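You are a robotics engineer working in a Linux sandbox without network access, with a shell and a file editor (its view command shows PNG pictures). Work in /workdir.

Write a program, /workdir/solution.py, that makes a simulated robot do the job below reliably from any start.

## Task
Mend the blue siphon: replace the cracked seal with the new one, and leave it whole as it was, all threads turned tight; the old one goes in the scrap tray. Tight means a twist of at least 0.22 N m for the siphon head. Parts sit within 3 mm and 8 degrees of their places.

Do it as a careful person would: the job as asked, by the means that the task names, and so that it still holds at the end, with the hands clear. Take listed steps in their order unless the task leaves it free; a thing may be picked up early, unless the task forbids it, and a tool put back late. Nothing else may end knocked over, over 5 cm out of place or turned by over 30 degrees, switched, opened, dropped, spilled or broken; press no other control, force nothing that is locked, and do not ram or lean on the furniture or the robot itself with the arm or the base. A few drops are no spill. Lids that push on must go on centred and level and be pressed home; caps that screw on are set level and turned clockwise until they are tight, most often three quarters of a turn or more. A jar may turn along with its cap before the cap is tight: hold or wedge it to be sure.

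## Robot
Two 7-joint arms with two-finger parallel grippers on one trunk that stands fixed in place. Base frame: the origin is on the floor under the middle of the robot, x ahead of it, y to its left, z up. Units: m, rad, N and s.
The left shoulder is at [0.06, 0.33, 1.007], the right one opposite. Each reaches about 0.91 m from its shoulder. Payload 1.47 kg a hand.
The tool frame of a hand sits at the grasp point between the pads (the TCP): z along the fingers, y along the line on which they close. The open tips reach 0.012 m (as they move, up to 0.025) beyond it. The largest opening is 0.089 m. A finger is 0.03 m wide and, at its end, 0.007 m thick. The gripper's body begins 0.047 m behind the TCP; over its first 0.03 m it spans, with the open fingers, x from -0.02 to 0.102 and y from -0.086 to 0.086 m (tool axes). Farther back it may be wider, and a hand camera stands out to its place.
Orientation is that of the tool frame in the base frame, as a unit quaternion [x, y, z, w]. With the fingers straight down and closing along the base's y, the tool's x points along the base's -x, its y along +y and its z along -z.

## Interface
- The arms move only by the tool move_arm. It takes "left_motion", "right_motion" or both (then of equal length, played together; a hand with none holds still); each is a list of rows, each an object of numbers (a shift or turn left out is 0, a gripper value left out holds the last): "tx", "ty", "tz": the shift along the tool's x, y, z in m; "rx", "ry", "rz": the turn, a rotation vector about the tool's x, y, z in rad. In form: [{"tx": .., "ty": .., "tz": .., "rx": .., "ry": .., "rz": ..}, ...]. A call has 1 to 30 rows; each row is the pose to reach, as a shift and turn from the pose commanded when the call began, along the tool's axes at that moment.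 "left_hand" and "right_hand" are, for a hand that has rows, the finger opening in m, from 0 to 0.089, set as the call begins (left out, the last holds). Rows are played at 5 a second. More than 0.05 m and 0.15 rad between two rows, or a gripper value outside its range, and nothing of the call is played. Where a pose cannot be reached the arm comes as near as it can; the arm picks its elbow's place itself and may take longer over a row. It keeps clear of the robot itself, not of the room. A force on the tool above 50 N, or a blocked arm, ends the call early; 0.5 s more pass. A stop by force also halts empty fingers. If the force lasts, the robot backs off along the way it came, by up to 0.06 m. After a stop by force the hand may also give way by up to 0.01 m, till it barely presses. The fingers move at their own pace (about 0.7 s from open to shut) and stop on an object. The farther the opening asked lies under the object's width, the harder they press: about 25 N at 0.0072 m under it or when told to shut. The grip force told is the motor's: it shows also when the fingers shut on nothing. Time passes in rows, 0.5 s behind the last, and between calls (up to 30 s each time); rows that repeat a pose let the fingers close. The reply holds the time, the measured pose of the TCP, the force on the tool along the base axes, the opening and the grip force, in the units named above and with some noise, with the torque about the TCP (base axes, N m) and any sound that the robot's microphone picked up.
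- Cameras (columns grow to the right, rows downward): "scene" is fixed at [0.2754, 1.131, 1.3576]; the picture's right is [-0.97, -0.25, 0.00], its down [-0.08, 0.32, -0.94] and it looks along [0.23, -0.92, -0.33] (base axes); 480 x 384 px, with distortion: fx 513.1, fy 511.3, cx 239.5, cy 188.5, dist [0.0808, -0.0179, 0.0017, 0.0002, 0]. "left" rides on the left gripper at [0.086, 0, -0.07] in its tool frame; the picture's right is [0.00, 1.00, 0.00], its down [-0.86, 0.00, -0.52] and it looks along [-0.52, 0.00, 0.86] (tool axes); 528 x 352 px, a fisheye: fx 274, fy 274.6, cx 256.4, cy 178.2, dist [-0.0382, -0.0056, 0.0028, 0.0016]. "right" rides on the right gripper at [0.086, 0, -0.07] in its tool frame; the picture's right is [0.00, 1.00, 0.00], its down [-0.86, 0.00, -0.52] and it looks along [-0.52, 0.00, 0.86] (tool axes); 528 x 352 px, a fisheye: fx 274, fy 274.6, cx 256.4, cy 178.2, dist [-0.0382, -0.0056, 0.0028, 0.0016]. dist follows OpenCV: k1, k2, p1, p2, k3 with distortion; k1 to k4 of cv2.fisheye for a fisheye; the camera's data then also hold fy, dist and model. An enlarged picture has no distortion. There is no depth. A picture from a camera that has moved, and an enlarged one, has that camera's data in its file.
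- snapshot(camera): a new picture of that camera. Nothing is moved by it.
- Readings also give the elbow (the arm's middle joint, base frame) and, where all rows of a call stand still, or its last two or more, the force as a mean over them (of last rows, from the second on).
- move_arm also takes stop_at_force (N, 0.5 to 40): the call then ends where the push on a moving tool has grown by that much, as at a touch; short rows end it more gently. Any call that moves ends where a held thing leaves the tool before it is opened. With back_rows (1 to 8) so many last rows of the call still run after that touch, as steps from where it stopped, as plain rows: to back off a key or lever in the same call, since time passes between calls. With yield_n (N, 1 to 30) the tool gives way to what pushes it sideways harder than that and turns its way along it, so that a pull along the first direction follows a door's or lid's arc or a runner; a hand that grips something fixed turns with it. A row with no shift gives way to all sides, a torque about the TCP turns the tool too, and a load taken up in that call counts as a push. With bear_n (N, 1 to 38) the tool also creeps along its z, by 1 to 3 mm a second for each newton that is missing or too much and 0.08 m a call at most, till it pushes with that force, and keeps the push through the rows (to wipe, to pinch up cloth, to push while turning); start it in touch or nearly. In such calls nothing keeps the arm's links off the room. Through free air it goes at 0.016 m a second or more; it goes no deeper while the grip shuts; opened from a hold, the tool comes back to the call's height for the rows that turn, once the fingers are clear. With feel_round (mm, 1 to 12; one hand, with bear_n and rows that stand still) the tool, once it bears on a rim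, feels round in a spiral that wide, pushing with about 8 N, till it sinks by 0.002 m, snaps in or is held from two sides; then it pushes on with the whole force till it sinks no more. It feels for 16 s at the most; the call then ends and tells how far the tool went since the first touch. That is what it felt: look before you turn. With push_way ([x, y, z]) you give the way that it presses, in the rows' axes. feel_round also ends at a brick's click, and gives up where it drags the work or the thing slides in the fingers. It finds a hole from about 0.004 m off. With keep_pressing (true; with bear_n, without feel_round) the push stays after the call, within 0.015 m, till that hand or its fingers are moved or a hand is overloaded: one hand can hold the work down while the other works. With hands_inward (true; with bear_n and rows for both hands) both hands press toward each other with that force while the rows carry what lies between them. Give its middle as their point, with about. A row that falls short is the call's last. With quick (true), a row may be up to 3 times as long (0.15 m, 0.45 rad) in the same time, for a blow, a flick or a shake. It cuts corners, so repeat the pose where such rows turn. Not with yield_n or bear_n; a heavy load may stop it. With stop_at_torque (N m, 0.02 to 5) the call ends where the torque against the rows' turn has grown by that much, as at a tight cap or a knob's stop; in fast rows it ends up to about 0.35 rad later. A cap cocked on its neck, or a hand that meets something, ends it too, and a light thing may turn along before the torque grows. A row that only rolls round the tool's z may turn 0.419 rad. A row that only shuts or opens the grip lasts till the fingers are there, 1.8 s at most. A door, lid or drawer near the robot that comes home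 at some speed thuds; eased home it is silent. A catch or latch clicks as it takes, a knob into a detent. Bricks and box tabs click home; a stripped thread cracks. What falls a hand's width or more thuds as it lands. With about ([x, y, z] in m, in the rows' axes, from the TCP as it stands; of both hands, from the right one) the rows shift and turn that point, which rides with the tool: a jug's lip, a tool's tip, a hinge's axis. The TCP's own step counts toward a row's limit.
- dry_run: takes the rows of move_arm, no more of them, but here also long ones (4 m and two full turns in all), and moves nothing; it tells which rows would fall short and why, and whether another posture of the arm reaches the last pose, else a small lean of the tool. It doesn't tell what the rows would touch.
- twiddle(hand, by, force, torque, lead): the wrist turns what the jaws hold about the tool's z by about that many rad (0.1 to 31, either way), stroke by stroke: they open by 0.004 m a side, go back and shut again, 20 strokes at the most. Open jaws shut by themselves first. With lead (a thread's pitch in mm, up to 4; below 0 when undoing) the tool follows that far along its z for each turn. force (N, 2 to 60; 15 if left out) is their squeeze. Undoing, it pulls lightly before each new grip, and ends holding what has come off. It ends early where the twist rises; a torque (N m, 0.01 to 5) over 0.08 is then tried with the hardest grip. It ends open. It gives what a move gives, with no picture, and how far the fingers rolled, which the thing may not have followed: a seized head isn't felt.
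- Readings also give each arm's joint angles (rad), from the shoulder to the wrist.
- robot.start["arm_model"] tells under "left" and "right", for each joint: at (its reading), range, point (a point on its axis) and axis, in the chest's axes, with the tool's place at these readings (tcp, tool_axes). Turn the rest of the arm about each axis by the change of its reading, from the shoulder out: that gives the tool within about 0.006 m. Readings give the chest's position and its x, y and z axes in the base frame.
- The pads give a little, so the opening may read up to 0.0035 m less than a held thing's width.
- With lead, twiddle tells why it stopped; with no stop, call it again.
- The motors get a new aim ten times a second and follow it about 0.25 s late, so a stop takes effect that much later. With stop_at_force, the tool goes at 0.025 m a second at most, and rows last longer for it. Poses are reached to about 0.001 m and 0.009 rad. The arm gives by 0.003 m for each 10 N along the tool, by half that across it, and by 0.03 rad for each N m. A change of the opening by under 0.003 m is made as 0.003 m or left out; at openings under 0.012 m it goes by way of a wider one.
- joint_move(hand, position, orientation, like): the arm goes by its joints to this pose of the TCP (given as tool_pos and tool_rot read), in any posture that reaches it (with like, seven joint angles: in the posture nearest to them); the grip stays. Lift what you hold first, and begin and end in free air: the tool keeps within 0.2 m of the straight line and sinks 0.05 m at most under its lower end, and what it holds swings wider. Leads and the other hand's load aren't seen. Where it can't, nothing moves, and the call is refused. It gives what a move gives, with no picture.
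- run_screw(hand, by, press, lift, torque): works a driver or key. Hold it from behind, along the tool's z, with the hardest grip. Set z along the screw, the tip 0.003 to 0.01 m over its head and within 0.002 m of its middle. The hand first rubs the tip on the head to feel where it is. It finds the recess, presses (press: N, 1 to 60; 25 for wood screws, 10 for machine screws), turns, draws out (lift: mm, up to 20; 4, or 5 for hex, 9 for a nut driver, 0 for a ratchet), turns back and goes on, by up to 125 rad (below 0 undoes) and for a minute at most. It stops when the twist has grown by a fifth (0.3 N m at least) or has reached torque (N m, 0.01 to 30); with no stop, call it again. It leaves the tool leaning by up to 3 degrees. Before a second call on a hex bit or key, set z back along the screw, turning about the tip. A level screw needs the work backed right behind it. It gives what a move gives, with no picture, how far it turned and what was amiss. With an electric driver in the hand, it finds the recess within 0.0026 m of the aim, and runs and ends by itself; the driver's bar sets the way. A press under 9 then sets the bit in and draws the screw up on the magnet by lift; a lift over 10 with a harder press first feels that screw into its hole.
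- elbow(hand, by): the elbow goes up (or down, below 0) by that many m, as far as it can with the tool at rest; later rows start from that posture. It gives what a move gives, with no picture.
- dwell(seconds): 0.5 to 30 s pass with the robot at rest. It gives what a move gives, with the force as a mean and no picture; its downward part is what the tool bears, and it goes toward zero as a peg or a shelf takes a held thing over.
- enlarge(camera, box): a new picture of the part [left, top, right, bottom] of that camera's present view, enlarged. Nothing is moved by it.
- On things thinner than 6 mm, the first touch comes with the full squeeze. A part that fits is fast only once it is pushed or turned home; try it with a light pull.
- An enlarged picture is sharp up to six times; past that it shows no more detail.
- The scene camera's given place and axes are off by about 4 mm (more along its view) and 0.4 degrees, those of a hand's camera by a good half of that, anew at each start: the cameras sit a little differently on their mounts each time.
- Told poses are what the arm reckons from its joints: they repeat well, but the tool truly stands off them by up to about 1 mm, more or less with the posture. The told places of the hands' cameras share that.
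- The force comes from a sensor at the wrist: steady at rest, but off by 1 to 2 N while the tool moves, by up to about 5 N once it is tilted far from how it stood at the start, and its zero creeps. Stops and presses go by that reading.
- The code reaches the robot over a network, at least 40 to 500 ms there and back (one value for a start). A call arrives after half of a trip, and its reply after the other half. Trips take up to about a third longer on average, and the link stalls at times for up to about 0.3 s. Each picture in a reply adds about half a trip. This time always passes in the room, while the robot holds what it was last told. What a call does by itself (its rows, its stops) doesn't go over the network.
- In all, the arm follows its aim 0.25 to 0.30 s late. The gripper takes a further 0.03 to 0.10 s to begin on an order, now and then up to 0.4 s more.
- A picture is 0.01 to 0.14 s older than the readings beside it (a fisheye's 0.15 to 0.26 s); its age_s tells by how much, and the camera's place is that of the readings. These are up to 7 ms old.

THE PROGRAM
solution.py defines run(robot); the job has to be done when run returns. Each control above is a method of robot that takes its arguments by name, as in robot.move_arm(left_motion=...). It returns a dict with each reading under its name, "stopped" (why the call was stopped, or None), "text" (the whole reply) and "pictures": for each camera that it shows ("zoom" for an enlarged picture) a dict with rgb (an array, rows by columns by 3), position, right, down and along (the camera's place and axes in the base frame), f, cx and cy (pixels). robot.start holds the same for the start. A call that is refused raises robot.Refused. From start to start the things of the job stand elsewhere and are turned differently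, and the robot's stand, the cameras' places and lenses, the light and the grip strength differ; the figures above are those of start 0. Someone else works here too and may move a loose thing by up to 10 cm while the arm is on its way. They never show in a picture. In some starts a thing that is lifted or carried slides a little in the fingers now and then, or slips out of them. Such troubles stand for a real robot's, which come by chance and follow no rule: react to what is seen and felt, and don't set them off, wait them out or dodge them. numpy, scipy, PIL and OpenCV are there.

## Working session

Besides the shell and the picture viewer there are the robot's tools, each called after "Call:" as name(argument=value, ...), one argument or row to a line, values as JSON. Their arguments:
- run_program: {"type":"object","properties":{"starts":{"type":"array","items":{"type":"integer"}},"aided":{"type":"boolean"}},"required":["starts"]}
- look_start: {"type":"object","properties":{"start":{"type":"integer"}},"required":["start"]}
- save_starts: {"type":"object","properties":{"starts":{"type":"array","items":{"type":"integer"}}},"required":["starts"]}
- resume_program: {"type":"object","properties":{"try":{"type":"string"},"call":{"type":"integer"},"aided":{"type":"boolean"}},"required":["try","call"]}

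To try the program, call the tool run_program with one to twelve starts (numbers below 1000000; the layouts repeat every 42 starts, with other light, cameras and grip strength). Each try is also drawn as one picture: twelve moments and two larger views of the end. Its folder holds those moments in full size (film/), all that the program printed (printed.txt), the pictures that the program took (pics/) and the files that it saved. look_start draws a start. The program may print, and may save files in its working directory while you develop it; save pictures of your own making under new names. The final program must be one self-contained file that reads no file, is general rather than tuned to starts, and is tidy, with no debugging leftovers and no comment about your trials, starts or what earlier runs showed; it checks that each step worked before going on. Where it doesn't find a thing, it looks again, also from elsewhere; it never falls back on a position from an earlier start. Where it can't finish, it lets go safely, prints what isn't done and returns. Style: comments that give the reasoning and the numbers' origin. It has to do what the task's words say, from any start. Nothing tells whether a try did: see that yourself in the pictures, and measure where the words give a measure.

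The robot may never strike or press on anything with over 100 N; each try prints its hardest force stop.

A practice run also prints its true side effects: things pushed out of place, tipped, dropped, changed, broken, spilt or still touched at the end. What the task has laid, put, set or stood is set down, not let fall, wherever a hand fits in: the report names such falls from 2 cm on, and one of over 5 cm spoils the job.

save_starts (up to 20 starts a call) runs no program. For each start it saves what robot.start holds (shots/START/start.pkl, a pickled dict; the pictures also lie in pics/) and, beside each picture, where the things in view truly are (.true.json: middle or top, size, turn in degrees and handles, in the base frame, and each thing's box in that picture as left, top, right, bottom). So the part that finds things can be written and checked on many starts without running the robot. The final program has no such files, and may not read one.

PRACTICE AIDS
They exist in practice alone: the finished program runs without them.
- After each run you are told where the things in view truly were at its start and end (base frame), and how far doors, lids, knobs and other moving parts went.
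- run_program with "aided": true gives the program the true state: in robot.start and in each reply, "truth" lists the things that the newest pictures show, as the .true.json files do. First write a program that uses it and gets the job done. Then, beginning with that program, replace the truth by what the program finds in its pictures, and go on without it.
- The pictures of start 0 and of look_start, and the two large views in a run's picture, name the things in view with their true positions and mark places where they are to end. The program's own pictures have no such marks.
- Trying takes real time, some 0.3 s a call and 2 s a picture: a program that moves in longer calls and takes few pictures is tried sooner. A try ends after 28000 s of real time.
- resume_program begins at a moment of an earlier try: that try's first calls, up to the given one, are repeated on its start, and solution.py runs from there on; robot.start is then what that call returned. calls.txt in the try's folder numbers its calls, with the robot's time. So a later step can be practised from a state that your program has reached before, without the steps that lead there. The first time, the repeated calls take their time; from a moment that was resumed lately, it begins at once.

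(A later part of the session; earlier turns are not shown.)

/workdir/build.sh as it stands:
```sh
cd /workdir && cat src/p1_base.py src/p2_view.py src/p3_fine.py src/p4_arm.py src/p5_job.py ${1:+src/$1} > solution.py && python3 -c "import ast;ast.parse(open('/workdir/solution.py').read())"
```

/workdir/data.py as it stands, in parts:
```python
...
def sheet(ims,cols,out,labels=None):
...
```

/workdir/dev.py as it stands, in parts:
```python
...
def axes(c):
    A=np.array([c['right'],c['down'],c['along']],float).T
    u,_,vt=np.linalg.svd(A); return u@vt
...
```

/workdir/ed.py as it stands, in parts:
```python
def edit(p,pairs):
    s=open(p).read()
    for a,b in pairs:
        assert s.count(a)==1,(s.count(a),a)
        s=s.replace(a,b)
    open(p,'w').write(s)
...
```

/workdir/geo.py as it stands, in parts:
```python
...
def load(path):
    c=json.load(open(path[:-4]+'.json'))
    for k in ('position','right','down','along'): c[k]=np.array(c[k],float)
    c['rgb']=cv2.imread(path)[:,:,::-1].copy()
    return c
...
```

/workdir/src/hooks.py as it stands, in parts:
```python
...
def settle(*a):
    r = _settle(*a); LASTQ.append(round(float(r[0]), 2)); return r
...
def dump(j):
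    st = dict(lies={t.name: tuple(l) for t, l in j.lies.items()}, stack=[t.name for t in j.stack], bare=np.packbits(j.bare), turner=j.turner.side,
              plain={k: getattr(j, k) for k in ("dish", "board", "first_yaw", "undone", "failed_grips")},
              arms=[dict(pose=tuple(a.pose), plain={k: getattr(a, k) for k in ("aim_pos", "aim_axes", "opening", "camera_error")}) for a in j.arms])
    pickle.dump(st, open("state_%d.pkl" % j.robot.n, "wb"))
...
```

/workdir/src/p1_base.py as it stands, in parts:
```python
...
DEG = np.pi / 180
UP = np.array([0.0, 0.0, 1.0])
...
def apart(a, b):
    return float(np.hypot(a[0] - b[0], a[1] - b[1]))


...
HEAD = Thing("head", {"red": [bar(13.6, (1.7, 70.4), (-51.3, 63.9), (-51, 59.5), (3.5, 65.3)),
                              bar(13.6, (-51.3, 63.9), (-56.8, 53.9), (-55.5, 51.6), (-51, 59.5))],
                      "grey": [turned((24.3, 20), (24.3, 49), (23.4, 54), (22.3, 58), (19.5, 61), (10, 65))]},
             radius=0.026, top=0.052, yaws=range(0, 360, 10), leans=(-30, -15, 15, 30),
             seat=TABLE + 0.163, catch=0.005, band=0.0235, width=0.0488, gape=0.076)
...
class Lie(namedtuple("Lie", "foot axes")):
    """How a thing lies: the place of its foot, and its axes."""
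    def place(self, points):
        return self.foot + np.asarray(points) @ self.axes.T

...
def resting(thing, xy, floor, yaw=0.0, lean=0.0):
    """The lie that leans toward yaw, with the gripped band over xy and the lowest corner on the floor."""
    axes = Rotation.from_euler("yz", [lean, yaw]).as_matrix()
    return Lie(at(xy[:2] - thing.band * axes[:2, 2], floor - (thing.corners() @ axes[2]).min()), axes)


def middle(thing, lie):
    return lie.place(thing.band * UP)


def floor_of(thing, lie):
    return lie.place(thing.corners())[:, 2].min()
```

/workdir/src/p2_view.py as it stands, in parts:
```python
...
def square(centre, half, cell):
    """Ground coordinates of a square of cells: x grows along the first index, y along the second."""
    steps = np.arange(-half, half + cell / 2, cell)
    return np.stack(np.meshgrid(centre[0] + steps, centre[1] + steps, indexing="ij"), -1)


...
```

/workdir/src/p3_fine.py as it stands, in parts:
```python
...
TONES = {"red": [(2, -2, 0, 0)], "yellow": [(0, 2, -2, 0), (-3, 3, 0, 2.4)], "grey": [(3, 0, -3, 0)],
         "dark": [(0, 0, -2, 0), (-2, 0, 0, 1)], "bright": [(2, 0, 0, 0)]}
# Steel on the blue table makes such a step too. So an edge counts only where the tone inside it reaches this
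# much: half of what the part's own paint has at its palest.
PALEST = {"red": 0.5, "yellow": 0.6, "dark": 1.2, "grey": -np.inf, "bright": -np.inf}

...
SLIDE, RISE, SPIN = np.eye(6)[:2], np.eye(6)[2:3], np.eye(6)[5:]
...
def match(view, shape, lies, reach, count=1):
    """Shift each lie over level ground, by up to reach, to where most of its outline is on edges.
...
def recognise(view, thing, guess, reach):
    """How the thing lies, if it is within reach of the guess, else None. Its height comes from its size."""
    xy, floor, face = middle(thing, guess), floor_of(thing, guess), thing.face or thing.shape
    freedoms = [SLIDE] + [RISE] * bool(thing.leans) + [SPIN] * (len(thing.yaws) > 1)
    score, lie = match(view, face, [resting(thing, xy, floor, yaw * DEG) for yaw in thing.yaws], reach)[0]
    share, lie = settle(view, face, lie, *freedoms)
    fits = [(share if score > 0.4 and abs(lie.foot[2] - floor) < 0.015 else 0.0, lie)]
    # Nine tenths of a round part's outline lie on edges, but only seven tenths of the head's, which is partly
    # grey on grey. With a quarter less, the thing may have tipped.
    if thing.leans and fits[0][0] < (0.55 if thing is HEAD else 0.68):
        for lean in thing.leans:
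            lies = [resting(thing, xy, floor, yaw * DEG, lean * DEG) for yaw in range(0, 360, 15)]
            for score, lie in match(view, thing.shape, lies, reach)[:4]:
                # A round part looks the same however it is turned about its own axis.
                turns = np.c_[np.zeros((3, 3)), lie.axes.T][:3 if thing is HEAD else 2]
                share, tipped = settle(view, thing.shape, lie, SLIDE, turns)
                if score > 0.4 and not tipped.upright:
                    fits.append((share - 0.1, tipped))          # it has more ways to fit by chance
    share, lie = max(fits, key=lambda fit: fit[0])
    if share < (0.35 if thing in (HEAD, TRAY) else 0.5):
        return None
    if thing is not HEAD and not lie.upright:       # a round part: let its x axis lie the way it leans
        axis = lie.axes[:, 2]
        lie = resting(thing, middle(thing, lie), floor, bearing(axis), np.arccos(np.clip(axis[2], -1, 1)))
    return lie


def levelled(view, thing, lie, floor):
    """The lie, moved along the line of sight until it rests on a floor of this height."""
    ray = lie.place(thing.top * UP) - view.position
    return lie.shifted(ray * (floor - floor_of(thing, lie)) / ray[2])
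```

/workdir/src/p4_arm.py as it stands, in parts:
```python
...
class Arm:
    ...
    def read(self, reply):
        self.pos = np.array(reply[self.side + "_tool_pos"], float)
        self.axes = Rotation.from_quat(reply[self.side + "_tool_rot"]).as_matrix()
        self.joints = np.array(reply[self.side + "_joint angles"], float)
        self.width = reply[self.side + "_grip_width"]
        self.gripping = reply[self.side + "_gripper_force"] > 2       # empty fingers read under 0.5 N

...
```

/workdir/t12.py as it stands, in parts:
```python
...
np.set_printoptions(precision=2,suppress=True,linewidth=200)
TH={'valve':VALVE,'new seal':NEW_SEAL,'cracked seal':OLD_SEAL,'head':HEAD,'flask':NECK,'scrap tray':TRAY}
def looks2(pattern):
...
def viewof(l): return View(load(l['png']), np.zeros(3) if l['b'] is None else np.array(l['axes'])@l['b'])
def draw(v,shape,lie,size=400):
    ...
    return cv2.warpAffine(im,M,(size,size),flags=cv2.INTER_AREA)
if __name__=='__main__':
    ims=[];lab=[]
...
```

View /tmp/a.png

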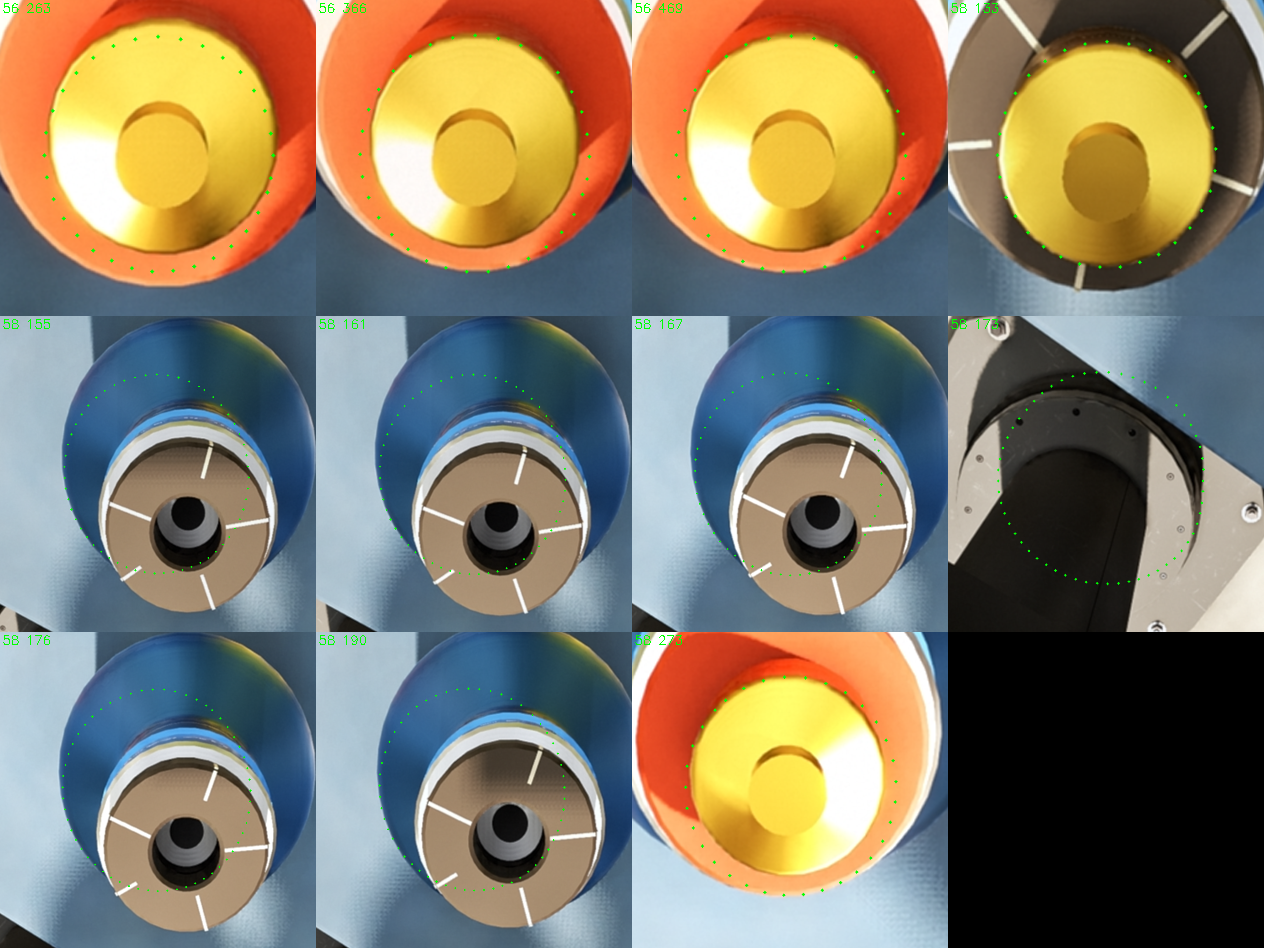

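```bash
cd /workdir; cat data.py | head -30; nproc; cat > t20.py <<'EOF'
from t12 import *
import pickle
from multiprocessing import Pool
MID = {"head": .035, "valve": .0125, "cracked seal": .009, "new seal": .009, "flask": -.074, "scrap tray": .014}
def allooks():
    return [l for l in looks2('runs/0[3-9][0-9]_*') if l['run']>='030']
def one(l):
    cv2.setNumThreads(1)
    v=viewof(l); th=TH[l['kind']]; g=Lie(np.array(l['guess']),np.array(l['gaxes']))
    qs=[]; s0=S.settle
    def st(*a,**k):
        r=s0(*a,**k); qs.append(r[0]); return r
    S.settle=st
    try: lie=S.recognise(v,th,g,.035 if th is HEAD else .025)
    finally: S.settle=s0
    t=l['truth']
    there=t is not None and apart(t['centre'],middle(th,g))<0.022
    if lie is None: return dict(l=l,res='none',there=there,qs=qs)
    dz=lie.foot[2]-floor_of(th,g)
    lie=levelled(v,th,lie,floor_of(th,g))
    err=(lie.place(MID[th.name]*UP)-t['centre'])*1000 if t else None
    return dict(l=l,res='up' if lie.upright else 'tip',there=there,err=err,qs=qs,dz=dz*1000,lean=np.arccos(min(1,lie.axes[2,2]))/DEG)
def report(R,verbose=True):
    for kind in sorted({r['l']['kind'] for r in R}):
        rs=[r for r in R if r['l']['kind']==kind]; bad=[]; errs=[]; q=[]
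        for r in rs:
            t=r['l']['truth']; exp='none' if not r['there'] else ('up' if t['tilt']<8 else 'tip')
            if exp=='none' and r['res']!='none' and t and np.hypot(*r['err'][:2])<4: continue
            if exp!=r['res'] or (exp!='none' and np.hypot(*r['err'][:2])>3.0): bad.append((r,exp))
            elif exp=='up': errs.append(r['err'][:2]); q.append(max(r['qs']))
        print(kind,len(rs),'bad',len(bad),'rms',np.sqrt(np.mean(np.square(errs),axis=0)),'q pct',np.percentile(q,[0,2,10,50]))
        if verbose:
            for r,exp in bad: print('   ',r['l']['run'],r['l']['call'],'exp',exp,'got',r['res'],r.get('err'),np.array(r['qs'][:3]),'lean',r.get('lean'))
if __name__=='__main__':
    L=[l for l in allooks() if len(sys.argv)<2 or l['kind'] in sys.argv[1:]]
    with Pool(os.cpu_count()) as p: R=p.map(one,L,chunksize=4)
    pickle.dump(R,open('/tmp/R.pkl','wb')); report(R)
EOF
time python t20.py
```

```text
import json, glob, os, numpy as np, cv2
from geo import load
def looks(pattern='runs/01[45]_*'):
    out=[]
    for d in sorted(glob.glob(pattern)):
        if not os.path.exists(d+'/looks.json'): continue
        L=json.load(open(d+'/looks.json'))
        zs=sorted(glob.glob(d+'/pics/*_zoom.png'), key=lambda p:int(os.path.basename(p).split('_')[0]))
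        L=[l for l in L if l['cam'] is not None]
        for l,z in zip(L,zs):
            c=json.load(open(z[:-4]+'.json'))
            assert np.allclose(c['position'],l['cam'],atol=2e-4),(z,c['position'],l['cam'])
            l['png']=z; l['run']=d.split('start')[1]; out.append(l)
    return out
def sheet(ims,cols,out,labels=None):
    h=max(i.shape[0] for i in ims); w=max(i.shape[1] for i in ims)
    rows=(len(ims)+cols-1)//cols
    S=np.zeros((rows*h,cols*w,3),np.uint8)
    for k,i in enumerate(ims):
        i=np.ascontiguousarray(np.clip(i,0,255).astype(np.uint8))
        if i.ndim==2: i=cv2.cvtColor(i,cv2.COLOR_GRAY2RGB)
        if labels: cv2.putText(i,labels[k],(2,12),0,0.42,(0,255,0),1)
        S[k//cols*h:k//cols*h+i.shape[0],k%cols*w:k%cols*w+i.shape[1]]=i
    cv2.imwrite(out,S[:,:,::-1])
2
cracked seal 63 bad 8 rms [0.9  0.71] q pct [0.82 0.82 0.86 0.96]
    034_start45 155 exp up got up [-3.25 -0.97  0.  ] [0.92] lean 0.0
    034_start45 163 exp up got up [-2.97 -0.64  0.  ] [0.93] lean 0.0
    043_start58 155 exp up got none None [0.31 0.52 0.51] lean None
    043_start58 161 exp up got tip [-0.33 -1.13  2.1 ] [0.28 0.51 0.54] lean 12.763120779270016
    043_start58 167 exp up got none None [0.28 0.52 0.55] lean None
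    043_start58 176 exp up got none None [0.31 0.28 0.54] lean None
    043_start58 190 exp up got tip [-2.18  2.    3.65] [0.28 0.59 0.61] lean 25.59296541564751
    043_start64 144 exp up got up [3.19 0.07 0.  ] [0.96] lean 0.0
flask 27 bad 0 rms [0.74 0.72] q pct [0.61 0.71 1.   1.  ]
head 198 bad 20 rms [1.01 1.06] q pct [0.53 0.57 0.61 0.73]
    034_start43 6 exp up got up [-4.37 -0.63  0.  ] [0.7] lean 1.2074182697257333e-06
    034_start43 10 exp up got up [4.84 0.43 0.  ] [0.84] lean 8.537736462515939e-07
    034_start43 14 exp up got up [-4.13 -0.77  0.  ] [0.7] lean 8.537736462515939e-07
    034_start44 6 exp up got up [-3.24 -0.59  0.  ] [0.82] lean 8.537736462515939e-07
    034_start44 10 exp up got up [2.08 3.14 0.  ] [0.53 0.44 0.29] lean 8.537736462515939e-07
    034_start44 14 exp up got up [-3.42 -0.56  0.  ] [0.8] lean 1.2074182697257333e-06
    034_start45 10 exp up got up [-3.02  1.66  0.  ] [0.7] lean 8.537736462515939e-07
    034_start49 6 exp up got up [-2.73  2.18  0.  ] [0.73] lean 1.2074182697257333e-06
    034_start49 14 exp up got up [-2.94  1.95  0.  ] [0.73] lean 0.0
    043_start53 6 exp up got up [-2.24 -2.3   0.  ] [0.8] lean 1.2074182697257333e-06
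    043_start53 14 exp up got up [-2.75 -2.02  0.  ] [0.8] lean 1.2074182697257333e-06
    043_start54 6 exp up got up [-1.48  3.18  0.  ] [0.78] lean 0.0
    043_start54 10 exp up got up [ 3.13 -2.14  0.  ] [0.74] lean 1.2074182697257333e-06
    043_start54 14 exp up got up [-1.38  3.33  0.  ] [0.77] lean 8.537736462515939e-07
    043_start62 6 exp up got up [ 4.03 -2.53  0.  ] [0.8] lean 0.0
    043_start62 10 exp up got up [-4.18  3.18  0.  ] [0.69] lean 1.4787793334710982e-06
    043_start62 14 exp up got up [ 3.85 -2.58  0.  ] [0.75] lean 1.2074182697257333e-06
    043_start64 6 exp up got up [ 2.71 -1.96  0.  ] [0.82] lean 8.537736462515939e-07
    043_start64 10 exp up got up [-3.54 -0.39  0.  ] [0.63] lean 8.537736462515939e-07
    043_start64 14 exp up got up [ 2.66 -2.05  0.  ] [0.81] lean 0.0
new seal 111 bad 6 rms [0.78 0.86] q pct [0.74 0.76 0.83 1.  ]
    034_start47 173 exp up got up [-3.7  -0.75  0.  ] [1.] lean 0.0
    034_start47 181 exp up got up [-3.5  -0.83  0.  ] [1.] lean 0.0
    043_start53 180 exp up got up [-1.13 -2.85  0.  ] [1.] lean 0.0
    043_start63 184 exp up got up [-5.04  1.94  0.  ] [1.] lean 0.0
    043_start63 188 exp up got up [ 1.76 -4.49  0.  ] [1.] lean 0.0
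    043_start63 192 exp up got up [-4.75  1.98  0.  ] [1.] lean 0.0
scrap tray 50 bad 0 rms [0.82 0.73] q pct [0.45 0.47 0.57 0.72]
valve 230 bad 5 rms [0.69 0.7 ] q pct [0.7  0.74 0.87 1.  ]
    034_start44 118 exp up got tip [-0.47 -0.75  1.54] [0.64 0.75 0.74] lean 22.296015300924402
    043_start56 263 exp up got tip [ 0.02 -2.86 -0.11] [0.   0.61 0.58] lean 40.36556080740859
    043_start56 366 exp up got tip [ 0.83 -2.51  0.27] [0.59 0.85 0.76] lean 34.010592073234235
    043_start56 469 exp up got tip [ 0.88 -2.37  0.4 ] [0.51 0.79 0.74] lean 30.848948140699108
    043_start58 273 exp up got tip [-2.07  1.    0.34] [0.51 0.73 0.72] lean 32.30330810152231
real	1m18.018s
user	2m23.104s
sys	0m8.241s
```

```bash
cd /workdir; cat ed.py; cp -r src old/src_v2c; python - <<'EOF'
from ed import *
edit(F,'''    freedoms = [SLIDE] + [RISE] * bool(thing.leans) + [SPIN] * (len(thing.yaws) > 1)
    score, lie = match(view, face, [resting(thing, xy, floor, yaw * DEG) for yaw in thing.yaws], reach)[0]
    share, lie = settle(view, face, lie, *freedoms)
    fits = [(share if score > 0.4 and abs(lie.foot[2] - floor) < 0.015 else 0.0, lie)]
''','''    freedoms = [SLIDE] + [SPIN] * (len(thing.yaws) > 1)
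    score, rough = match(view, face, [resting(thing, xy, floor, yaw * DEG) for yaw in thing.yaws], reach)[0]
    share, lie = settle(view, face, rough, *freedoms)
    if thing.leans:         # with its height free, an outline may also swell onto the edge of what lies under it
        free_share, free = settle(view, face, rough, *freedoms, RISE)
        if free_share > share - 0.05 and abs(free.foot[2] - floor) < 0.015:
            share, lie = free_share, free
    fits = [(share if score > 0.4 else 0.0, lie)]
''')
EOF
sed -i 's/np.hypot(\*r\[.err.\]\[:2\])>3.0/np.hypot(*r["err"][:2])>(7 if r["l"]["b"] is None else 3.3)/' t20.py
sh build.sh; cat > t21.py <<'EOF'
from t20 import *
L=[l for l in allooks() if l['kind']=='cracked seal']
for c1,pal in ((3,1.2),(2.5,1.2),(2.5,1.0),(2,1.0),(2,0.8)):
    S.TONES['dark']=[(0,0,-2,0),(-2,0,0,1),(3,0,-3,c1)]; S.PALEST['dark']=pal
    print(c1,pal)
    with Pool(2) as p: R=p.map(one,L,chunksize=4)
    report(R); print([round(max(r['qs']),2) for r in R if r['l']['run']=='043_start58'])
EOF
python t21.py
```

```text
def edit(p,pairs):
    s=open(p).read()
    for a,b in pairs:
        assert s.count(a)==1,(s.count(a),a)
        s=s.replace(a,b)
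    open(p,'w').write(s)
def cut(p,a,b,new):
    s=open(p).read(); assert s.count(a)==1,(s.count(a),a); i=s.index(a); j=s.index(b,i) if b else len(s); open(p,'w').write(s[:i]+new+s[j:])
J='src/p5_job.py'; F='src/p3_fine.py'; B='src/p1_base.py'; A='src/p4_arm.py'; V='src/p2_view.py'
3 1.2
cracked seal 63 bad 0 rms [1.1  0.67] q pct [0.63 0.65 0.82 0.93]
[np.float64(0.63), np.float64(0.67), np.float64(0.68), np.float64(0.32), np.float64(0.68), np.float64(0.4), np.float64(0.41), np.float64(0.65), np.float64(0.95), np.float64(0.95), np.float64(0.96)]
2.5 1.2
cracked seal 63 bad 0 rms [1.1  0.66] q pct [0.61 0.67 0.82 0.92]
[np.float64(0.7), np.float64(0.61), np.float64(0.67), np.float64(0.33), np.float64(0.68), np.float64(0.42), np.float64(0.42), np.float64(0.68), np.float64(0.95), np.float64(0.95), np.float64(0.96)]
2.5 1.0
cracked seal 63 bad 0 rms [1.1  0.66] q pct [0.63 0.66 0.82 0.93]
[np.float64(0.7), np.float64(0.63), np.float64(0.68), np.float64(0.32), np.float64(0.68), np.float64(0.39), np.float64(0.4), np.float64(0.65), np.float64(0.95), np.float64(0.95), np.float64(0.96)]
2 1.0
cracked seal 63 bad 0 rms [1.1 0.7] q pct [0.66 0.69 0.81 0.92]
[np.float64(0.88), np.float64(0.92), np.float64(0.76), np.float64(0.3), np.float64(0.77), np.float64(0.41), np.float64(0.45), np.float64(0.83), np.float64(0.95), np.float64(0.91), np.float64(0.96)]
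2 0.8
cracked seal 63 bad 1 rms [1.11 0.68] q pct [0.67 0.77 0.82 0.92]
    043_start59 141 exp up got tip [-0.43 -1.35  7.04] [0.61 0.59 0.6 ] lean 148.42664054397602
[np.float64(0.89), np.float64(0.93), np.float64(0.78), np.float64(0.36), np.float64(0.76), np.float64(0.43), np.float64(0.44), np.float64(0.83), np.float64(0.95), np.float64(0.92), np.float64(0.96)]Traceback (most recent call last):
  File "<stdin>", line 2, in <module>
TypeError: edit() takes 2 positional arguments but 3 were given
```

```bash
cd /workdir; python - <<'EOF'
from ed import *
edit(F,[('''    freedoms = [SLIDE] + [RISE] * bool(thing.leans) + [SPIN] * (len(thing.yaws) > 1)
    score, lie = match(view, face, [resting(thing, xy, floor, yaw * DEG) for yaw in thing.yaws], reach)[0]
    share, lie = settle(view, face, lie, *freedoms)
    fits = [(share if score > 0.4 and abs(lie.foot[2] - floor) < 0.015 else 0.0, lie)]
''','''    freedoms = [SLIDE] + [SPIN] * (len(thing.yaws) > 1)
    score, rough = match(view, face, [resting(thing, xy, floor, yaw * DEG) for yaw in thing.yaws], reach)[0]
    share, lie = settle(view, face, rough, *freedoms)
    if thing.leans:         # with its height free, an outline may also swell onto the edge of what lies under it
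        free_share, free = settle(view, face, rough, *freedoms, RISE)
        if free_share > share - 0.05 and abs(free.foot[2] - floor) < 0.015:
            share, lie = free_share, free
    fits = [(share if score > 0.4 else 0.0, lie)]
'''),
('''"dark": [(0, 0, -2, 0), (-2, 0, 0, 1)],''','''"dark": [(0, 0, -2, 0), (-2, 0, 0, 1), (3, 0, -3, 2.25)],'''),
('''"dark": 1.2,''','''"dark": 1.0,''')])
EOF
sh build.sh; python t20.py; cat > t22.py <<'EOF'
from t20 import *
R=pickle.load(open('/tmp/R.pkl','rb'))
ims=[];lab=[]
for kind,n in (('cracked seal',8),('valve',4),('new seal',4)):
    seen=set(); k=0
    for r in sorted([r for r in R if r['l']['kind']==kind and r['res']=='up'],key=lambda r:max(r['qs'][:2])):
        l=r['l']; key=(l['run'],l['guess'][2]>.8)
        if key in seen: continue
        seen.add(key); k+=1
        if k>n: break
        v=viewof(l); th=TH[kind]; lie=recognise(v,th,Lie(np.array(l['guess']),np.array(l['gaxes'])),.025)
        ims.append(draw(v,th.face or th.shape,lie,300)); lab.append(f"{l['run'][-2:]} {l['call']} {np.array(r['qs'][:2])} dz{r['dz']:.0f}")
sheet(ims,4,'/tmp/a.png',lab)
EOF
python t22.py
```

```text
cracked seal 63 bad 0 rms [1.1  0.66] q pct [0.68 0.7  0.83 0.93]
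flask 27 bad 1 rms [0.76 0.74] q pct [0.63 0.82 1.   1.  ]
    043_start58 164 exp up got none None [0.41] lean None
head 198 bad 0 rms [1.41 1.21] q pct [0.53 0.57 0.62 0.74]
new seal 111 bad 0 rms [1.18 1.04] q pct [0.77 0.79 0.83 1.  ]
scrap tray 50 bad 0 rms [0.82 0.73] q pct [0.45 0.47 0.57 0.72]
valve 230 bad 1 rms [0.69 0.7 ] q pct [0.71 0.76 0.87 1.  ]
    034_start44 118 exp up got tip [-0.47 -0.75  1.54] [0.57 0.64 0.75] lean 22.296015300924402
```

View /tmp/a.png

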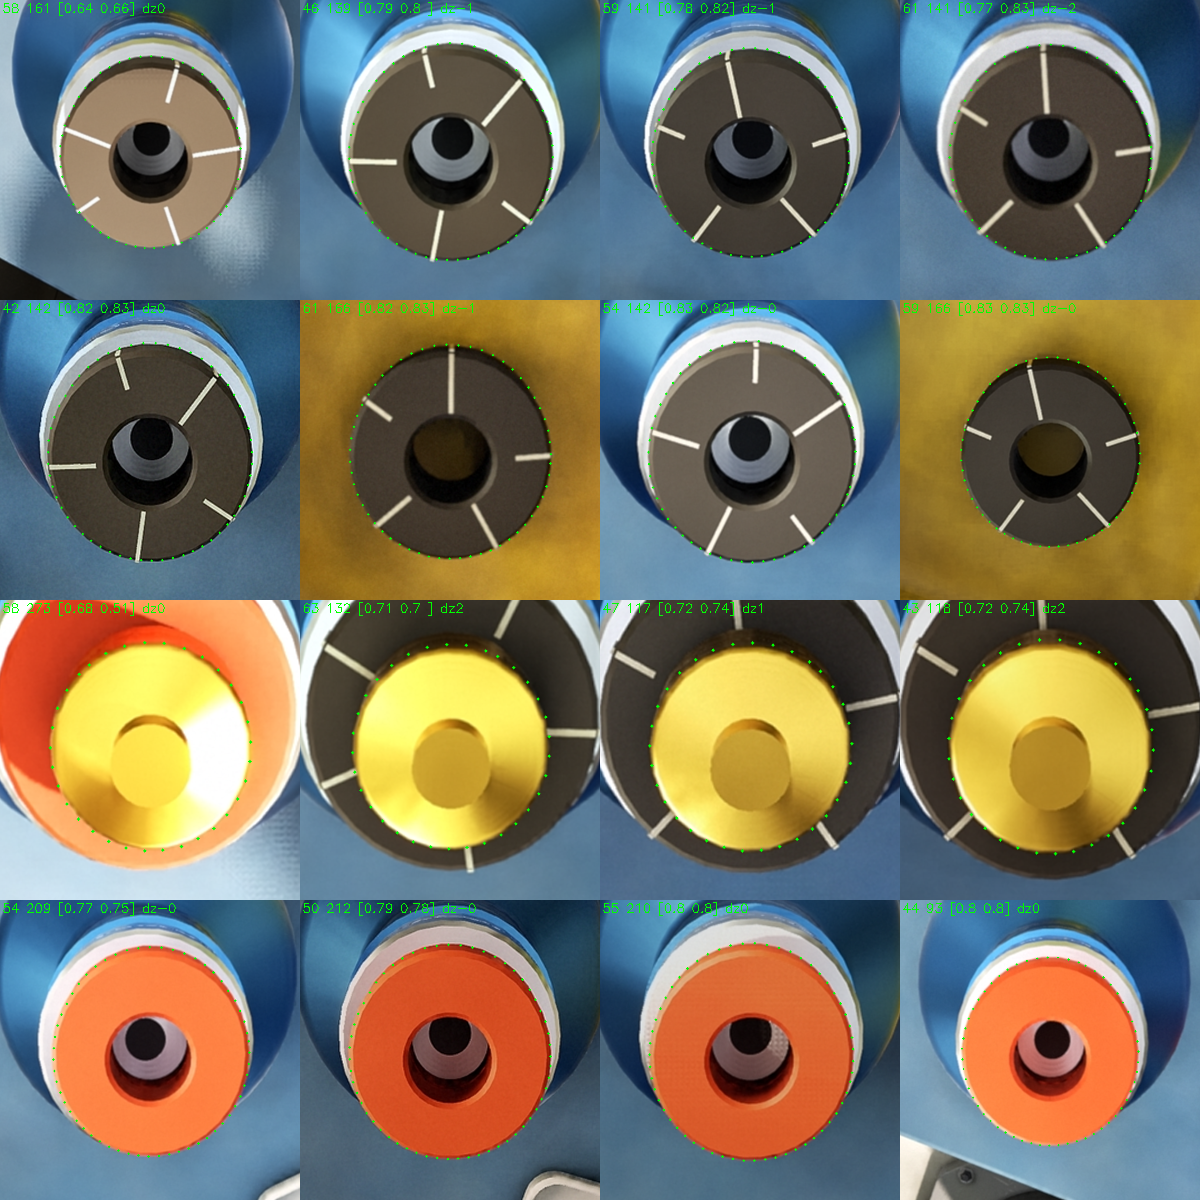

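```bash
cd /workdir; awk '$1>=469 || !($1+0)' runs/043_start56/log.txt | cut -c1-250 | head -50; awk '$1>=500' runs/043_start56/moves.txt | sed -e 's/F\[.*\] w/w/' | cut -c1-330
```

```text
469 look l valve yaw 285 [551.9 134.6 936.4] y 93.3 lean 31 q [0.73] dguess [ 0.3 -8.4  2.7] err [ 0.9 -2.4  0.4] -70.00 0
473 look l new seal yaw 285 [551.2 136.9 920.3] y -0.0 lean 0 q [0.95] dguess [-0.3 -0.3  0.3] err [ 0.2 -1.1  0.3] -68.00 0
479 look l new seal yaw 285 [552.4 137.1 920.6] y -0.0 lean 0 q [0.98] dguess [1.2 0.3 0.6] err [0.4 0.1 0.6] -69.00 0
489 lower left  -> 0.20
494 look l head yaw 235 [467.9 224.  774. ] y -74.6 lean 0 q [0.63] dguess [-0.2  0.1 -1. ] err [-1.1 -0.  -1. ] -75.00 0
494 set_head_on -> False
494 choose_hand valve table -> ('left', 273, 0)
499 look l valve yaw 273 [551.8 135.9 934.2] y -0.0 lean 0 q [1.0] dguess [-0.5  7.7 -4. ] err [ 0.8 -1.1 -1.8] -70.00 0
499 take left valve  -> False
499 move valve table -> None
499 choose_hand valve table -> ('left', 268, 0)
502 look l valve yaw 268 [551.5 135.9 934.6] y -0.0 lean 0 q [1.0] dguess [-0.3 -0.3 -0.9] err [ 0.5 -1.1 -1.4] -70.00 0
510 take left valve  -> True
511   ! left  [('left hand out of reach, approached as far as the arm can', 'row 7 (row 7: joint 1 at its end (1 is at the shoulder); short by 0.017 m and 0.0 rad)')]
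512   ! left  [('left hand out of reach, approached as far as the arm can', 'row 2 (row 2: joint 1 at its end (1 is at the shoulder); short by 0.011 m and 0.0 rad)')]
512 untwist refused Refused('it found no way there; nothing moved')
513   ! left  [('left hand out of reach, approached as far as the arm can', 'row 1 (row 1: joint 1 at its end (1 is at the shoulder); short by 0.018 m and 0.0 rad)')]
513 Traceback (most recent call last):
  File "solution.py", line 1598, in mend
    try: _mend(self)
         ~~~~~^^^^^^
  File "solution.py", line 1472, in mend
    self.step()
    ~~~~~~~~~^^
  File "solution.py", line 1576, in step
    dump(self); return _step(self)
                       ~~~~~^^^^^^
  File "solution.py", line 1455, in step
    self.move(askew[0], "table")
    ~~~~~~~~~^^^^^^^^^^^^^^^^^^^
  File "solution.py", line 1558, in g
    res = f(self, *a, **k)
  File "solution.py", line 1256, in move
    {"table": self.set_aside, "tray": self.put_in_tray, "flask": self.put_in_flask}[goal](arm)
    ~~~~~~~~~~~~~~~~~~~~~~~~~~~~~~~~~~~~~~~~~~~~~~~~~~~~~~~~~~~~~~~~~~~~~~~~~~~~~~~~~~~~~^^^^^
  File "solution.py", line 1202, in set_aside
    if np.isfinite(self.lower(arm, self.set_pose(arm, xy, TABLE, yaw, tilt))):
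                   ~~~~~~~~~~^^^^^^^^^^^^^^^^^^^^^^^^^^^^^^^^^^^^^^^^^^^^^^^
  File "solution.py", line 1558, in g
    res = f(self, *a, **k)
  File "solution.py", line 1139, in lower
    self.travel(arm, raised(pose, HOVER + (0.025 if arm.load is HEAD else 0.0)))
    ~~~~~~~~~~~^^^^^^^^^^^^^^^^^^^^^^^^^^^^^^^^^^^^^^^^^^^^^^^^^^^^^^^^^^^^^^^^^
  File "solution.py", line 831, in travel
    raise Unfinished(f"the {arm.side} arm was stopped on its way: {stopped}")
<run_path>.Unfinished: the left arm was stopped on its way: the arm fell short

513 calls 513
514   ! left  [('left hand out of reach, approached as far as the arm can', 'row 1 (row 1: joint 1 at its end (1 is at the shoulder); short by 0.018 m and 0.0 rad)')]
515   ! left  [('left hand out of reach, approached as far as the arm can', 'row 1 (row 1: joint 1 at its end (1 is at the shoulder); short by 0.009 m and 0.0 rad)')]
500 t771.6 l n1 [0.5507, 0.082, 1.0059] yaw -91.3 tilt 0.2 w0.0437 0.0 q[2.717, -0.468, -2.016, 1.597, -0.431, 1.353, 2.304] el[0.2181, 0.3491, 1.258]  []
503 t774.2 l n2 [0.5509, 0.1359, 0.9959] yaw -91.3 tilt 0.2 w0.0437 0.2 q[2.51, -0.389, -1.951, 1.726, -0.379, 1.283, 2.19] el[0.1929, 0.367, 1.2712]  []
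506 t777.3 l n5 [0.5514, 0.135, 0.9759] yaw -91.3 tilt 0.0 w0.0437 0.1 q[2.529, -0.398, -1.984, 1.766, -0.387, 1.23, 2.196] el[0.197, 0.3669, 1.269]  []
507 t778.9 l n5 [0.5518, 0.1364, 0.9555] yaw -91.3 tilt 0.0 w0.0437 0.0 q[2.532, -0.419, -1.998, 1.806, -0.412, 1.183, 2.211] el[0.2019, 0.3701, 1.266]  []
508 t781.0 l n4 [0.5515, 0.1363, 0.9562] yaw -91.8 tilt 0.0 w0.0207 18.0 q[2.531, -0.419, -1.995, 1.806, -0.412, 1.185, 2.204] el[0.2009, 0.3711, 1.2659]  []
509 t782.6 l n5 [0.551, 0.136, 0.9685] yaw -91.8 tilt 0.0 w0.0207 17.9 q[2.522, -0.407, -1.981, 1.785, -0.398, 1.213, 2.196] el[0.1979, 0.369, 1.268]  []
510 t784.0 l n4 [0.551, 0.1362, 1.0015] yaw -91.8 tilt 0.0 w0.0207 18.1 q[2.51, -0.384, -1.951, 1.714, -0.372, 1.297, 2.176] el[0.1919, 0.3662, 1.2712]  []
511 t786.3 l n8 [0.6108, 0.0082, 1.0007] yaw -92.3 tilt -0.2 w0.0207 17.7 q[3.058, -1.011, -1.744, 1.028, -1.004, 1.719, 2.47] el[0.3159, 0.3, 1.1551]  [('left hand out of reach, approached as far as the arm can', 'row 7 (row 7: joint 1 at its end (1 is at the shoulder); short by 0.017 m and 0.0 rad)')]
512 t787.3 l n6 [0.6034, 0.0147, 1.0333] yaw -91.9 tilt -0.2 w0.0207 18.1 q[3.061, -1.005, -1.656, 0.977, -1.047, 1.81, 2.477] el[0.3131, 0.2981, 1.16]  [('left hand out of reach, approached as far as the arm can', 'row 2 (row 2: joint 1 at its end (1 is at the shoulder); short by 0.011 m and 0.0 rad)')]
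513 t788.2 l n2 [0.6034, 0.0145, 1.0333] yaw -91.9 tilt -0.2 w0.0207 18.1 q[3.061, -1.03, -1.613, 0.976, -1.087, 1.829, 2.487] el[0.3159, 0.2979, 1.1562]  [('left hand out of reach, approached as far as the arm can', 'row 1 (row 1: joint 1 at its end (1 is at the shoulder); short by 0.018 m and 0.0 rad)')]
514 t789.1 l n2 [0.6041, 0.0134, 1.0331] yaw -91.9 tilt -0.2 w0.0207 17.9 q[3.068, -1.03, -1.616, 0.967, -1.089, 1.831, 2.484] el[0.3163, 0.2961, 1.156]  [('left hand out of reach, approached as far as the arm can', 'row 1 (row 1: joint 1 at its end (1 is at the shoulder); short by 0.018 m and 0.0 rad)')]
515 t790.0 l n5 [0.6009, 0.0158, 1.0436] yaw -91.9 tilt -0.3 w0.0207 18.4 q[3.065, -0.99, -1.653, 0.963, -1.038, 1.826, 2.471] el[0.311, 0.297, 1.164]  [('left hand out of reach, approached as far as the arm can', 'row 1 (row 1: joint 1 at its end (1 is at the shoulder); short by 0.009 m and 0.0 rad)')]
516 t790.9 l n2 [0.6013, 0.0149, 1.0435] yaw -91.5 tilt -0.4 w0.0207 17.9 q[3.068, -1.014, -1.611, 0.956, -1.08, 1.843, 2.489] el[0.313, 0.2961, 1.16]  [('left hand out of reach, approached as far as the arm can', 'row 1 (row 1: joint 1 at its end (1 is at the shoulder); short by 0.017 m and 0.0 rad)')]
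517 t792.3 r n4 [0.3107, -0.3993, 1.1504] yaw 55.2 tilt -0.0 w0.0745 0.1 q[-0.527, -0.691, 0.145, 2.096, 0.094, 1.728, 1.778] el[-0.063, -0.2501, 1.2661]  []
```

```bash
cd /workdir; cat t17.py | head -20; python - <<'EOF'
import glob,re,numpy as np
for d in sorted(glob.glob('runs/034_*')+glob.glob('runs/043_*')):
    Q={'l':[],'r':[]}
    for line in open(d+'/moves.txt'):
        m=re.search(r'q(\[[^]]*\])',line); h=line.split()[2]
        Q[h].append(eval(m.group(1)))
    print(d[5:],*[f"{h}: q1 {np.min(q,0)[0]:5.1f}..{np.max(q,0)[0]:4.1f} q3 {np.min(q,0)[2]:5.1f}..{np.max(q,0)[2]:4.1f} q5 {np.min(q,0)[4]:5.1f}..{np.max(q,0)[4]:4.1f}" for h,q in Q.items()], open(d+'/log.txt').read().count('untwist'))
EOF
grep -h untwist runs/0*/log.txt | cut -c1-200; grep -E " l n" runs/043_start56/moves.txt | awk 'NR%12==0' | sed -e 's/F\[.*\] w/w/' | cut -c1-150
```

```text
import re,sys,glob,numpy as np
np.set_printoptions(precision=2,suppress=True,linewidth=200)
def rows(f):
    for l in open(f):
        m=re.match(r'(\d+) t([\d.]+) (\w) n\d+ (\[.*?\]) yaw (\S+) tilt (\S+).* q(\[.*?\]) el(\[.*?\])',l)
        yield int(m[1]),m[3],np.array(eval(m[4])),float(m[5]),float(m[6]),np.array(eval(m[7])),np.array(eval(m[8]))
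if __name__=='__main__':
  for f in sorted(glob.glob(sys.argv[1]+'/moves.txt')):
    R=list(rows(f))
    for h in 'lr':
        Q=np.array([r[5] for r in R if r[1]==h and r[4]>-60]);E=np.array([r[6] for r in R if r[1]==h and r[4]>-60])
        if len(Q)>20: print(f.split('/')[1],h,'min',Q.min(0)[:6],'max',Q.max(0)[:6],'elz %.2f'%E[:,2].min())
034_start37 l: q1  -0.8.. 0.0 q3   0.2.. 0.6 q5   0.1.. 2.0 r: q1   0.3.. 1.5 q3  -1.6..-0.2 q5  -0.5.. 1.0 0
034_start42 l: q1   0.6.. 2.3 q3  -2.7..-0.3 q5  -0.1.. 1.1 r: q1  -0.5.. 0.3 q3  -0.1.. 0.1 q5  -0.1.. 2.0 0
034_start43 l: q1  -0.7.. 1.1 q3  -0.5.. 0.5 q5  -0.2.. 0.3 r: q1  -0.4.. 0.5 q3  -0.4.. 0.1 q5  -0.0.. 2.3 0
034_start44 l: q1   1.1.. 3.1 q3  -2.3..-0.6 q5  -1.4.. 0.7 r: q1  -0.7.. 0.2 q3   0.1.. 0.5 q5   0.1.. 2.2 0
034_start45 l: q1  -0.7.. 0.2 q3  -0.1.. 1.6 q5  -0.7.. 2.0 r: q1   0.7.. 1.7 q3  -1.3..-0.1 q5  -0.4.. 0.7 0
034_start46 l: q1   1.0.. 2.3 q3  -2.8..-0.4 q5  -0.3.. 1.1 r: q1  -0.7.. 0.2 q3   0.1.. 0.4 q5   0.1.. 2.2 0
034_start47 l: q1   0.1.. 1.9 q3  -2.7..-0.2 q5  -0.4.. 1.2 r: q1  -0.5.. 0.6 q3  -0.5.. 1.1 q5  -0.9.. 2.2 0
034_start48 l: q1  -0.7.. 0.2 q3  -0.1.. 0.3 q5   0.1.. 2.2 r: q1   0.1.. 1.7 q3  -1.3.. 0.1 q5  -0.3.. 0.4 0
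034_start49 l: q1  -0.4.. 0.7 q3  -0.6.. 0.1 q5  -0.1.. 2.3 r: q1  -1.1.. 1.5 q3  -0.9.. 1.1 q5  -0.4.. 0.2 0
034_start50 l: q1   0.1.. 1.9 q3  -1.6..-0.1 q5  -0.1.. 0.9 r: q1  -0.5.. 0.3 q3  -0.1.. 0.1 q5  -0.1.. 2.0 0
034_start51 l: q1  -0.8.. 1.0 q3  -0.3.. 0.5 q5  -0.1.. 0.2 r: q1  -0.5.. 0.5 q3  -0.5.. 0.1 q5  -0.0.. 2.2 0
034_start52 l: q1   0.7.. 2.7 q3  -2.8..-0.2 q5  -0.9.. 0.7 r: q1  -0.6.. 0.3 q3   0.1.. 0.4 q5   0.0.. 2.2 0
043_start53 l: q1   0.5.. 1.9 q3  -2.7..-0.2 q5  -0.3.. 1.3 r: q1  -0.5.. 0.7 q3  -0.4.. 0.7 q5  -0.7.. 2.1 0
043_start54 l: q1  -0.7.. 0.2 q3   0.1.. 0.4 q5   0.1.. 2.2 r: q1   0.1.. 1.7 q3  -1.2.. 0.3 q5  -0.5.. 0.2 0
043_start55 l: q1  -0.7.. 1.1 q3  -0.7.. 0.3 q5  -0.3.. 0.2 r: q1  -0.6.. 0.3 q3   0.1.. 0.4 q5   0.1.. 2.3 0
043_start56 l: q1   0.7.. 3.1 q3  -2.1..-0.6 q5  -1.1.. 1.1 r: q1  -0.7.. 0.3 q3   0.1.. 0.4 q5   0.1.. 2.2 2
043_start57 l: q1  -0.7.. 0.3 q3  -0.1.. 0.3 q5   0.1.. 2.2 r: q1  -0.3.. 1.4 q3  -0.7.. 0.9 q5  -0.4.. 0.3 0
043_start58 l: q1  -0.2.. 1.0 q3  -0.4.. 0.4 q5  -0.2.. 0.1 r: q1  -0.6.. 0.3 q3  -0.2.. 0.2 q5   0.0.. 2.2 0
043_start59 l: q1   0.6.. 2.0 q3  -2.7..-0.2 q5  -0.3.. 1.1 r: q1  -1.0.. 0.4 q3  -0.1.. 0.9 q5  -0.7.. 1.9 0
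043_start60 l: q1  -0.6.. 0.2 q3   0.0.. 0.3 q5   0.0.. 2.0 r: q1   0.1.. 2.1 q3  -2.7.. 0.1 q5  -0.2.. 0.7 0
043_start61 l: q1  -0.6.. 1.0 q3  -0.5.. 0.4 q5  -0.1.. 0.1 r: q1  -0.5.. 0.4 q3  -0.1.. 0.2 q5  -0.0.. 2.3 0
043_start62 l: q1  -0.5.. 0.5 q3  -0.4.. 0.1 q5  -0.1.. 2.3 r: q1   0.1.. 1.5 q3  -0.9.. 0.4 q5  -0.3.. 0.2 0
043_start63 l: q1   0.2.. 1.9 q3  -2.7..-0.2 q5  -0.2.. 1.0 r: q1  -0.4.. 0.6 q3  -0.1.. 1.0 q5  -0.8.. 2.2 0
043_start64 l: q1  -0.8.. 0.4 q3  -0.3.. 1.5 q5  -0.8.. 2.2 r: q1  -0.4.. 1.6 q3  -1.2.. 0.7 q5  -0.5.. 0.5 0
4 untwist left [ 3.1 -1.1 -1.6  1.2 -1.1  1.7  1.9] -> [ 0.7  0.6 -0.   1.3  0.   1.3  1.4] [-0.1 -0.3 -0.7]
3 untwist left [ 3.1 -0.9 -1.6  0.9 -1.   2.   1.9] -> [ 0.5  0.5 -0.   0.9  0.   1.7  1.5] [ 0.  -0.2 -0.3]
3 untwist left [ 3.1 -0.9 -1.6  0.9 -1.   2.   1.9] -> [ 0.5  0.5 -0.1  0.9  0.   1.7  1.5] [ 0.  -0.3 -0.3]
95 untwist refused Refused('it found no way there; nothing moved')
512 untwist refused Refused('it found no way there; nothing moved')
515 untwist refused Refused('it found no way there; nothing moved')
31 t56.6 l n9 [0.5506, 0.1384, 0.9649] yaw 110.7 tilt -0.1 w0.076 0.0 q[1.452, 0.517, -1.304, 1.785, 0.524, 1.253, -1.201] el[0.1291, 0.18, 1.255]  []
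45 t84.9 l n4 [0.551, 0.1388, 0.9475] yaw 147.5 tilt 0.1 w0.0488 27.8 q[1.473, 0.593, -1.346, 1.812, 0.613, 1.243, -0.618] el[0.1278, 0.162, 1.2429]  
59 t114.7 l n11 [0.5503, 0.1388, 0.9509] yaw -33.2 tilt 0.1 w0.0488 25.5 q[1.496, 1.065, -1.691, 1.756, 1.051, 1.585, 2.267] el[0.1311, 0.0808, 1.1541
73 t141.8 l n4 [0.5508, 0.1386, 1.0122] yaw -33.0 tilt 0.1 w0.0764 0.1 q[1.473, 0.96, -1.73, 1.634, 0.946, 1.662, 2.325] el[0.1349, 0.1009, 1.1819]  [
89 t170.8 l n12 [0.5508, 0.1386, 1.0128] yaw -126.9 tilt -0.1 w0.0764 0.0 q[1.499, 0.668, -1.517, 1.662, 0.672, 1.466, 0.841] el[0.125, 0.1509, 1.2349
105 t202.1 l n1 [0.55, 0.1383, 1.0195] yaw -33.1 tilt -0.1 w0.0488 17.2 q[1.48, 0.92, -1.716, 1.625, 0.911, 1.649, 2.342] el[0.1319, 0.1069, 1.1909]  
119 t225.0 l n3 [0.5067, 0.186, 0.9664] yaw -44.7 tilt 0.1 w0.0437 0.1 q[1.686, 0.853, -1.758, 1.977, 0.841, 1.436, 2.053] el[0.087, 0.1111, 1.2071]  
135 t250.1 l n23 [0.653, -0.0441, 0.7736] yaw -52.6 tilt -0.3 w0.0207 19.1 q[1.009, 1.354, -1.147, 0.894, 1.133, 1.386, 2.426] el[0.2548, 0.1091, 1.04
153 t274.7 l n6 [0.6787, 0.0684, 0.9877] yaw -111.3 tilt 0.1 w0.0304 4.5 q[0.771, 1.037, -1.134, 0.714, 0.906, 1.719, 1.326] el[0.2821, 0.181, 1.137] 
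171 t300.4 l n6 [0.4759, -0.1015, 0.8285] yaw -130.5 tilt 0.1 w0.0519 0.1 q[1.613, 0.972, -1.136, 1.587, 0.93, 1.206, 1.148] el[0.0971, 0.074, 1.154] 
189 t323.3 l n5 [0.5503, 0.1372, 0.9549] yaw -131.5 tilt 0.1 w0.0304 5.8 q[1.501, 0.658, -1.417, 1.792, 0.677, 1.3, 0.759] el[0.1249, 0.149, 1.2339]  
213 t356.3 l n5 [0.7062, 0.007, 0.7752] yaw -76.7 tilt -8.3 w0.0445 0.1 q[0.826, 1.286, -0.955, 0.892, 1.086, 1.265, 1.871] el[0.288, 0.1461, 1.0599] 
227 t376.9 l n14 [0.5507, 0.1391, 0.9639] yaw -81.4 tilt -7.8 w0.0207 18.5 q[1.527, 0.604, -1.468, 1.852, 0.771, 1.274, 1.555] el[0.1202, 0.162, 1.245
241 t397.8 l n3 [0.5093, 0.1854, 0.8591] yaw -44.3 tilt -0.4 w0.076 0.0 q[1.613, 0.799, -1.48, 2.128, 0.916, 1.129, 2.042] el[0.103, 0.1143, 1.2079]  
261 t425.8 l n1 [0.5656, 0.0846, 1.0056] yaw -75.6 tilt 0.2 w0.0488 16.8 q[1.401, 0.724, -1.382, 1.508, 0.709, 1.496, 1.836] el[0.145, 0.14, 1.2201]  
286 t464.8 l n1 [0.4679, 0.2245, 0.8627] yaw -74.5 tilt -0.3 w0.0757 0.0 q[1.785, 0.597, -1.611, 2.327, 0.745, 0.988, 1.538] el[0.0761, 0.1591, 1.2499
306 t488.4 l n4 [0.5512, 0.1381, 1.0016] yaw -91.5 tilt -0.2 w0.0207 18.4 q[1.48, 0.548, -1.396, 1.7, 0.552, 1.37, 1.536] el[0.1259, 0.1749, 1.252]  [
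324 t513.9 l n5 [0.6486, -0.0394, 0.7928] yaw -112.2 tilt 0.0 w0.0437 0.0 q[0.967, 1.199, -0.892, 0.956, 0.853, 1.299, 1.428] el[0.256, 0.1191, 1.0832
338 t537.1 l n5 [0.551, 0.1376, 0.9956] yaw -111.4 tilt -0.2 w0.0347 0.1 q[1.447, 0.492, -1.319, 1.712, 0.492, 1.333, 1.229] el[0.1291, 0.1879, 1.2588
356 t560.4 l n4 [0.4684, 0.2234, 0.8271] yaw -74.9 tilt 0.1 w0.0488 18.7 q[1.642, 0.454, -1.4, 2.363, 0.641, 0.812, 1.618] el[0.102, 0.19, 1.266]  []
385 t604.6 l n5 [0.4689, 0.2237, 0.794] yaw -74.5 tilt 0.1 w0.0488 18.2 q[1.442, 0.414, -1.162, 2.386, 0.623, 0.681, 1.644] el[0.125, 0.2, 1.2669]  []
405 t629.5 l n5 [0.553, 0.1379, 0.9765] yaw -81.2 tilt 0.1 w0.0437 0.1 q[1.372, 0.421, -1.182, 1.758, 0.41, 1.246, 1.808] el[0.1352, 0.2051, 1.2662]  
417 t652.2 l n4 [0.6271, -0.0908, 0.8225] yaw -112.6 tilt 0.0 w0.0347 0.0 q[0.915, 1.152, -0.684, 0.813, 0.637, 1.335, 1.599] el[0.26, 0.1251, 1.0891]
437 t677.6 l n4 [0.551, 0.1369, 0.9816] yaw -111.6 tilt 0.2 w0.0207 18.0 q[1.3, 0.34, -1.063, 1.761, 0.311, 1.229, 1.349] el[0.1371, 0.225, 1.275]  []
455 t703.1 l n9 [0.4683, 0.2245, 0.8021] yaw -74.7 tilt 0.0 w0.076 0.0 q[1.358, 0.295, -1.087, 2.403, 0.443, 0.646, 1.765] el[0.1282, 0.234, 1.28]  []
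484 t745.1 l n1 [0.5647, 0.0837, 1.0144] yaw -75.3 tilt 0.1 w0.0488 16.4 q[1.272, 0.492, -1.068, 1.515, 0.433, 1.391, 2.004] el[0.151, 0.1901, 1.2532]
500 t771.6 l n1 [0.5507, 0.082, 1.0059] yaw -91.3 tilt 0.2 w0.0437 0.0 q[2.717, -0.468, -2.016, 1.597, -0.431, 1.353, 2.304] el[0.2181, 0.3491, 1.258]
516 t790.9 l n2 [0.6013, 0.0149, 1.0435] yaw -91.5 tilt -0.4 w0.0207 17.9 q[3.068, -1.014, -1.611, 0.956, -1.08, 1.843, 2.489] el[0.313, 0.2961, 1.16]
```

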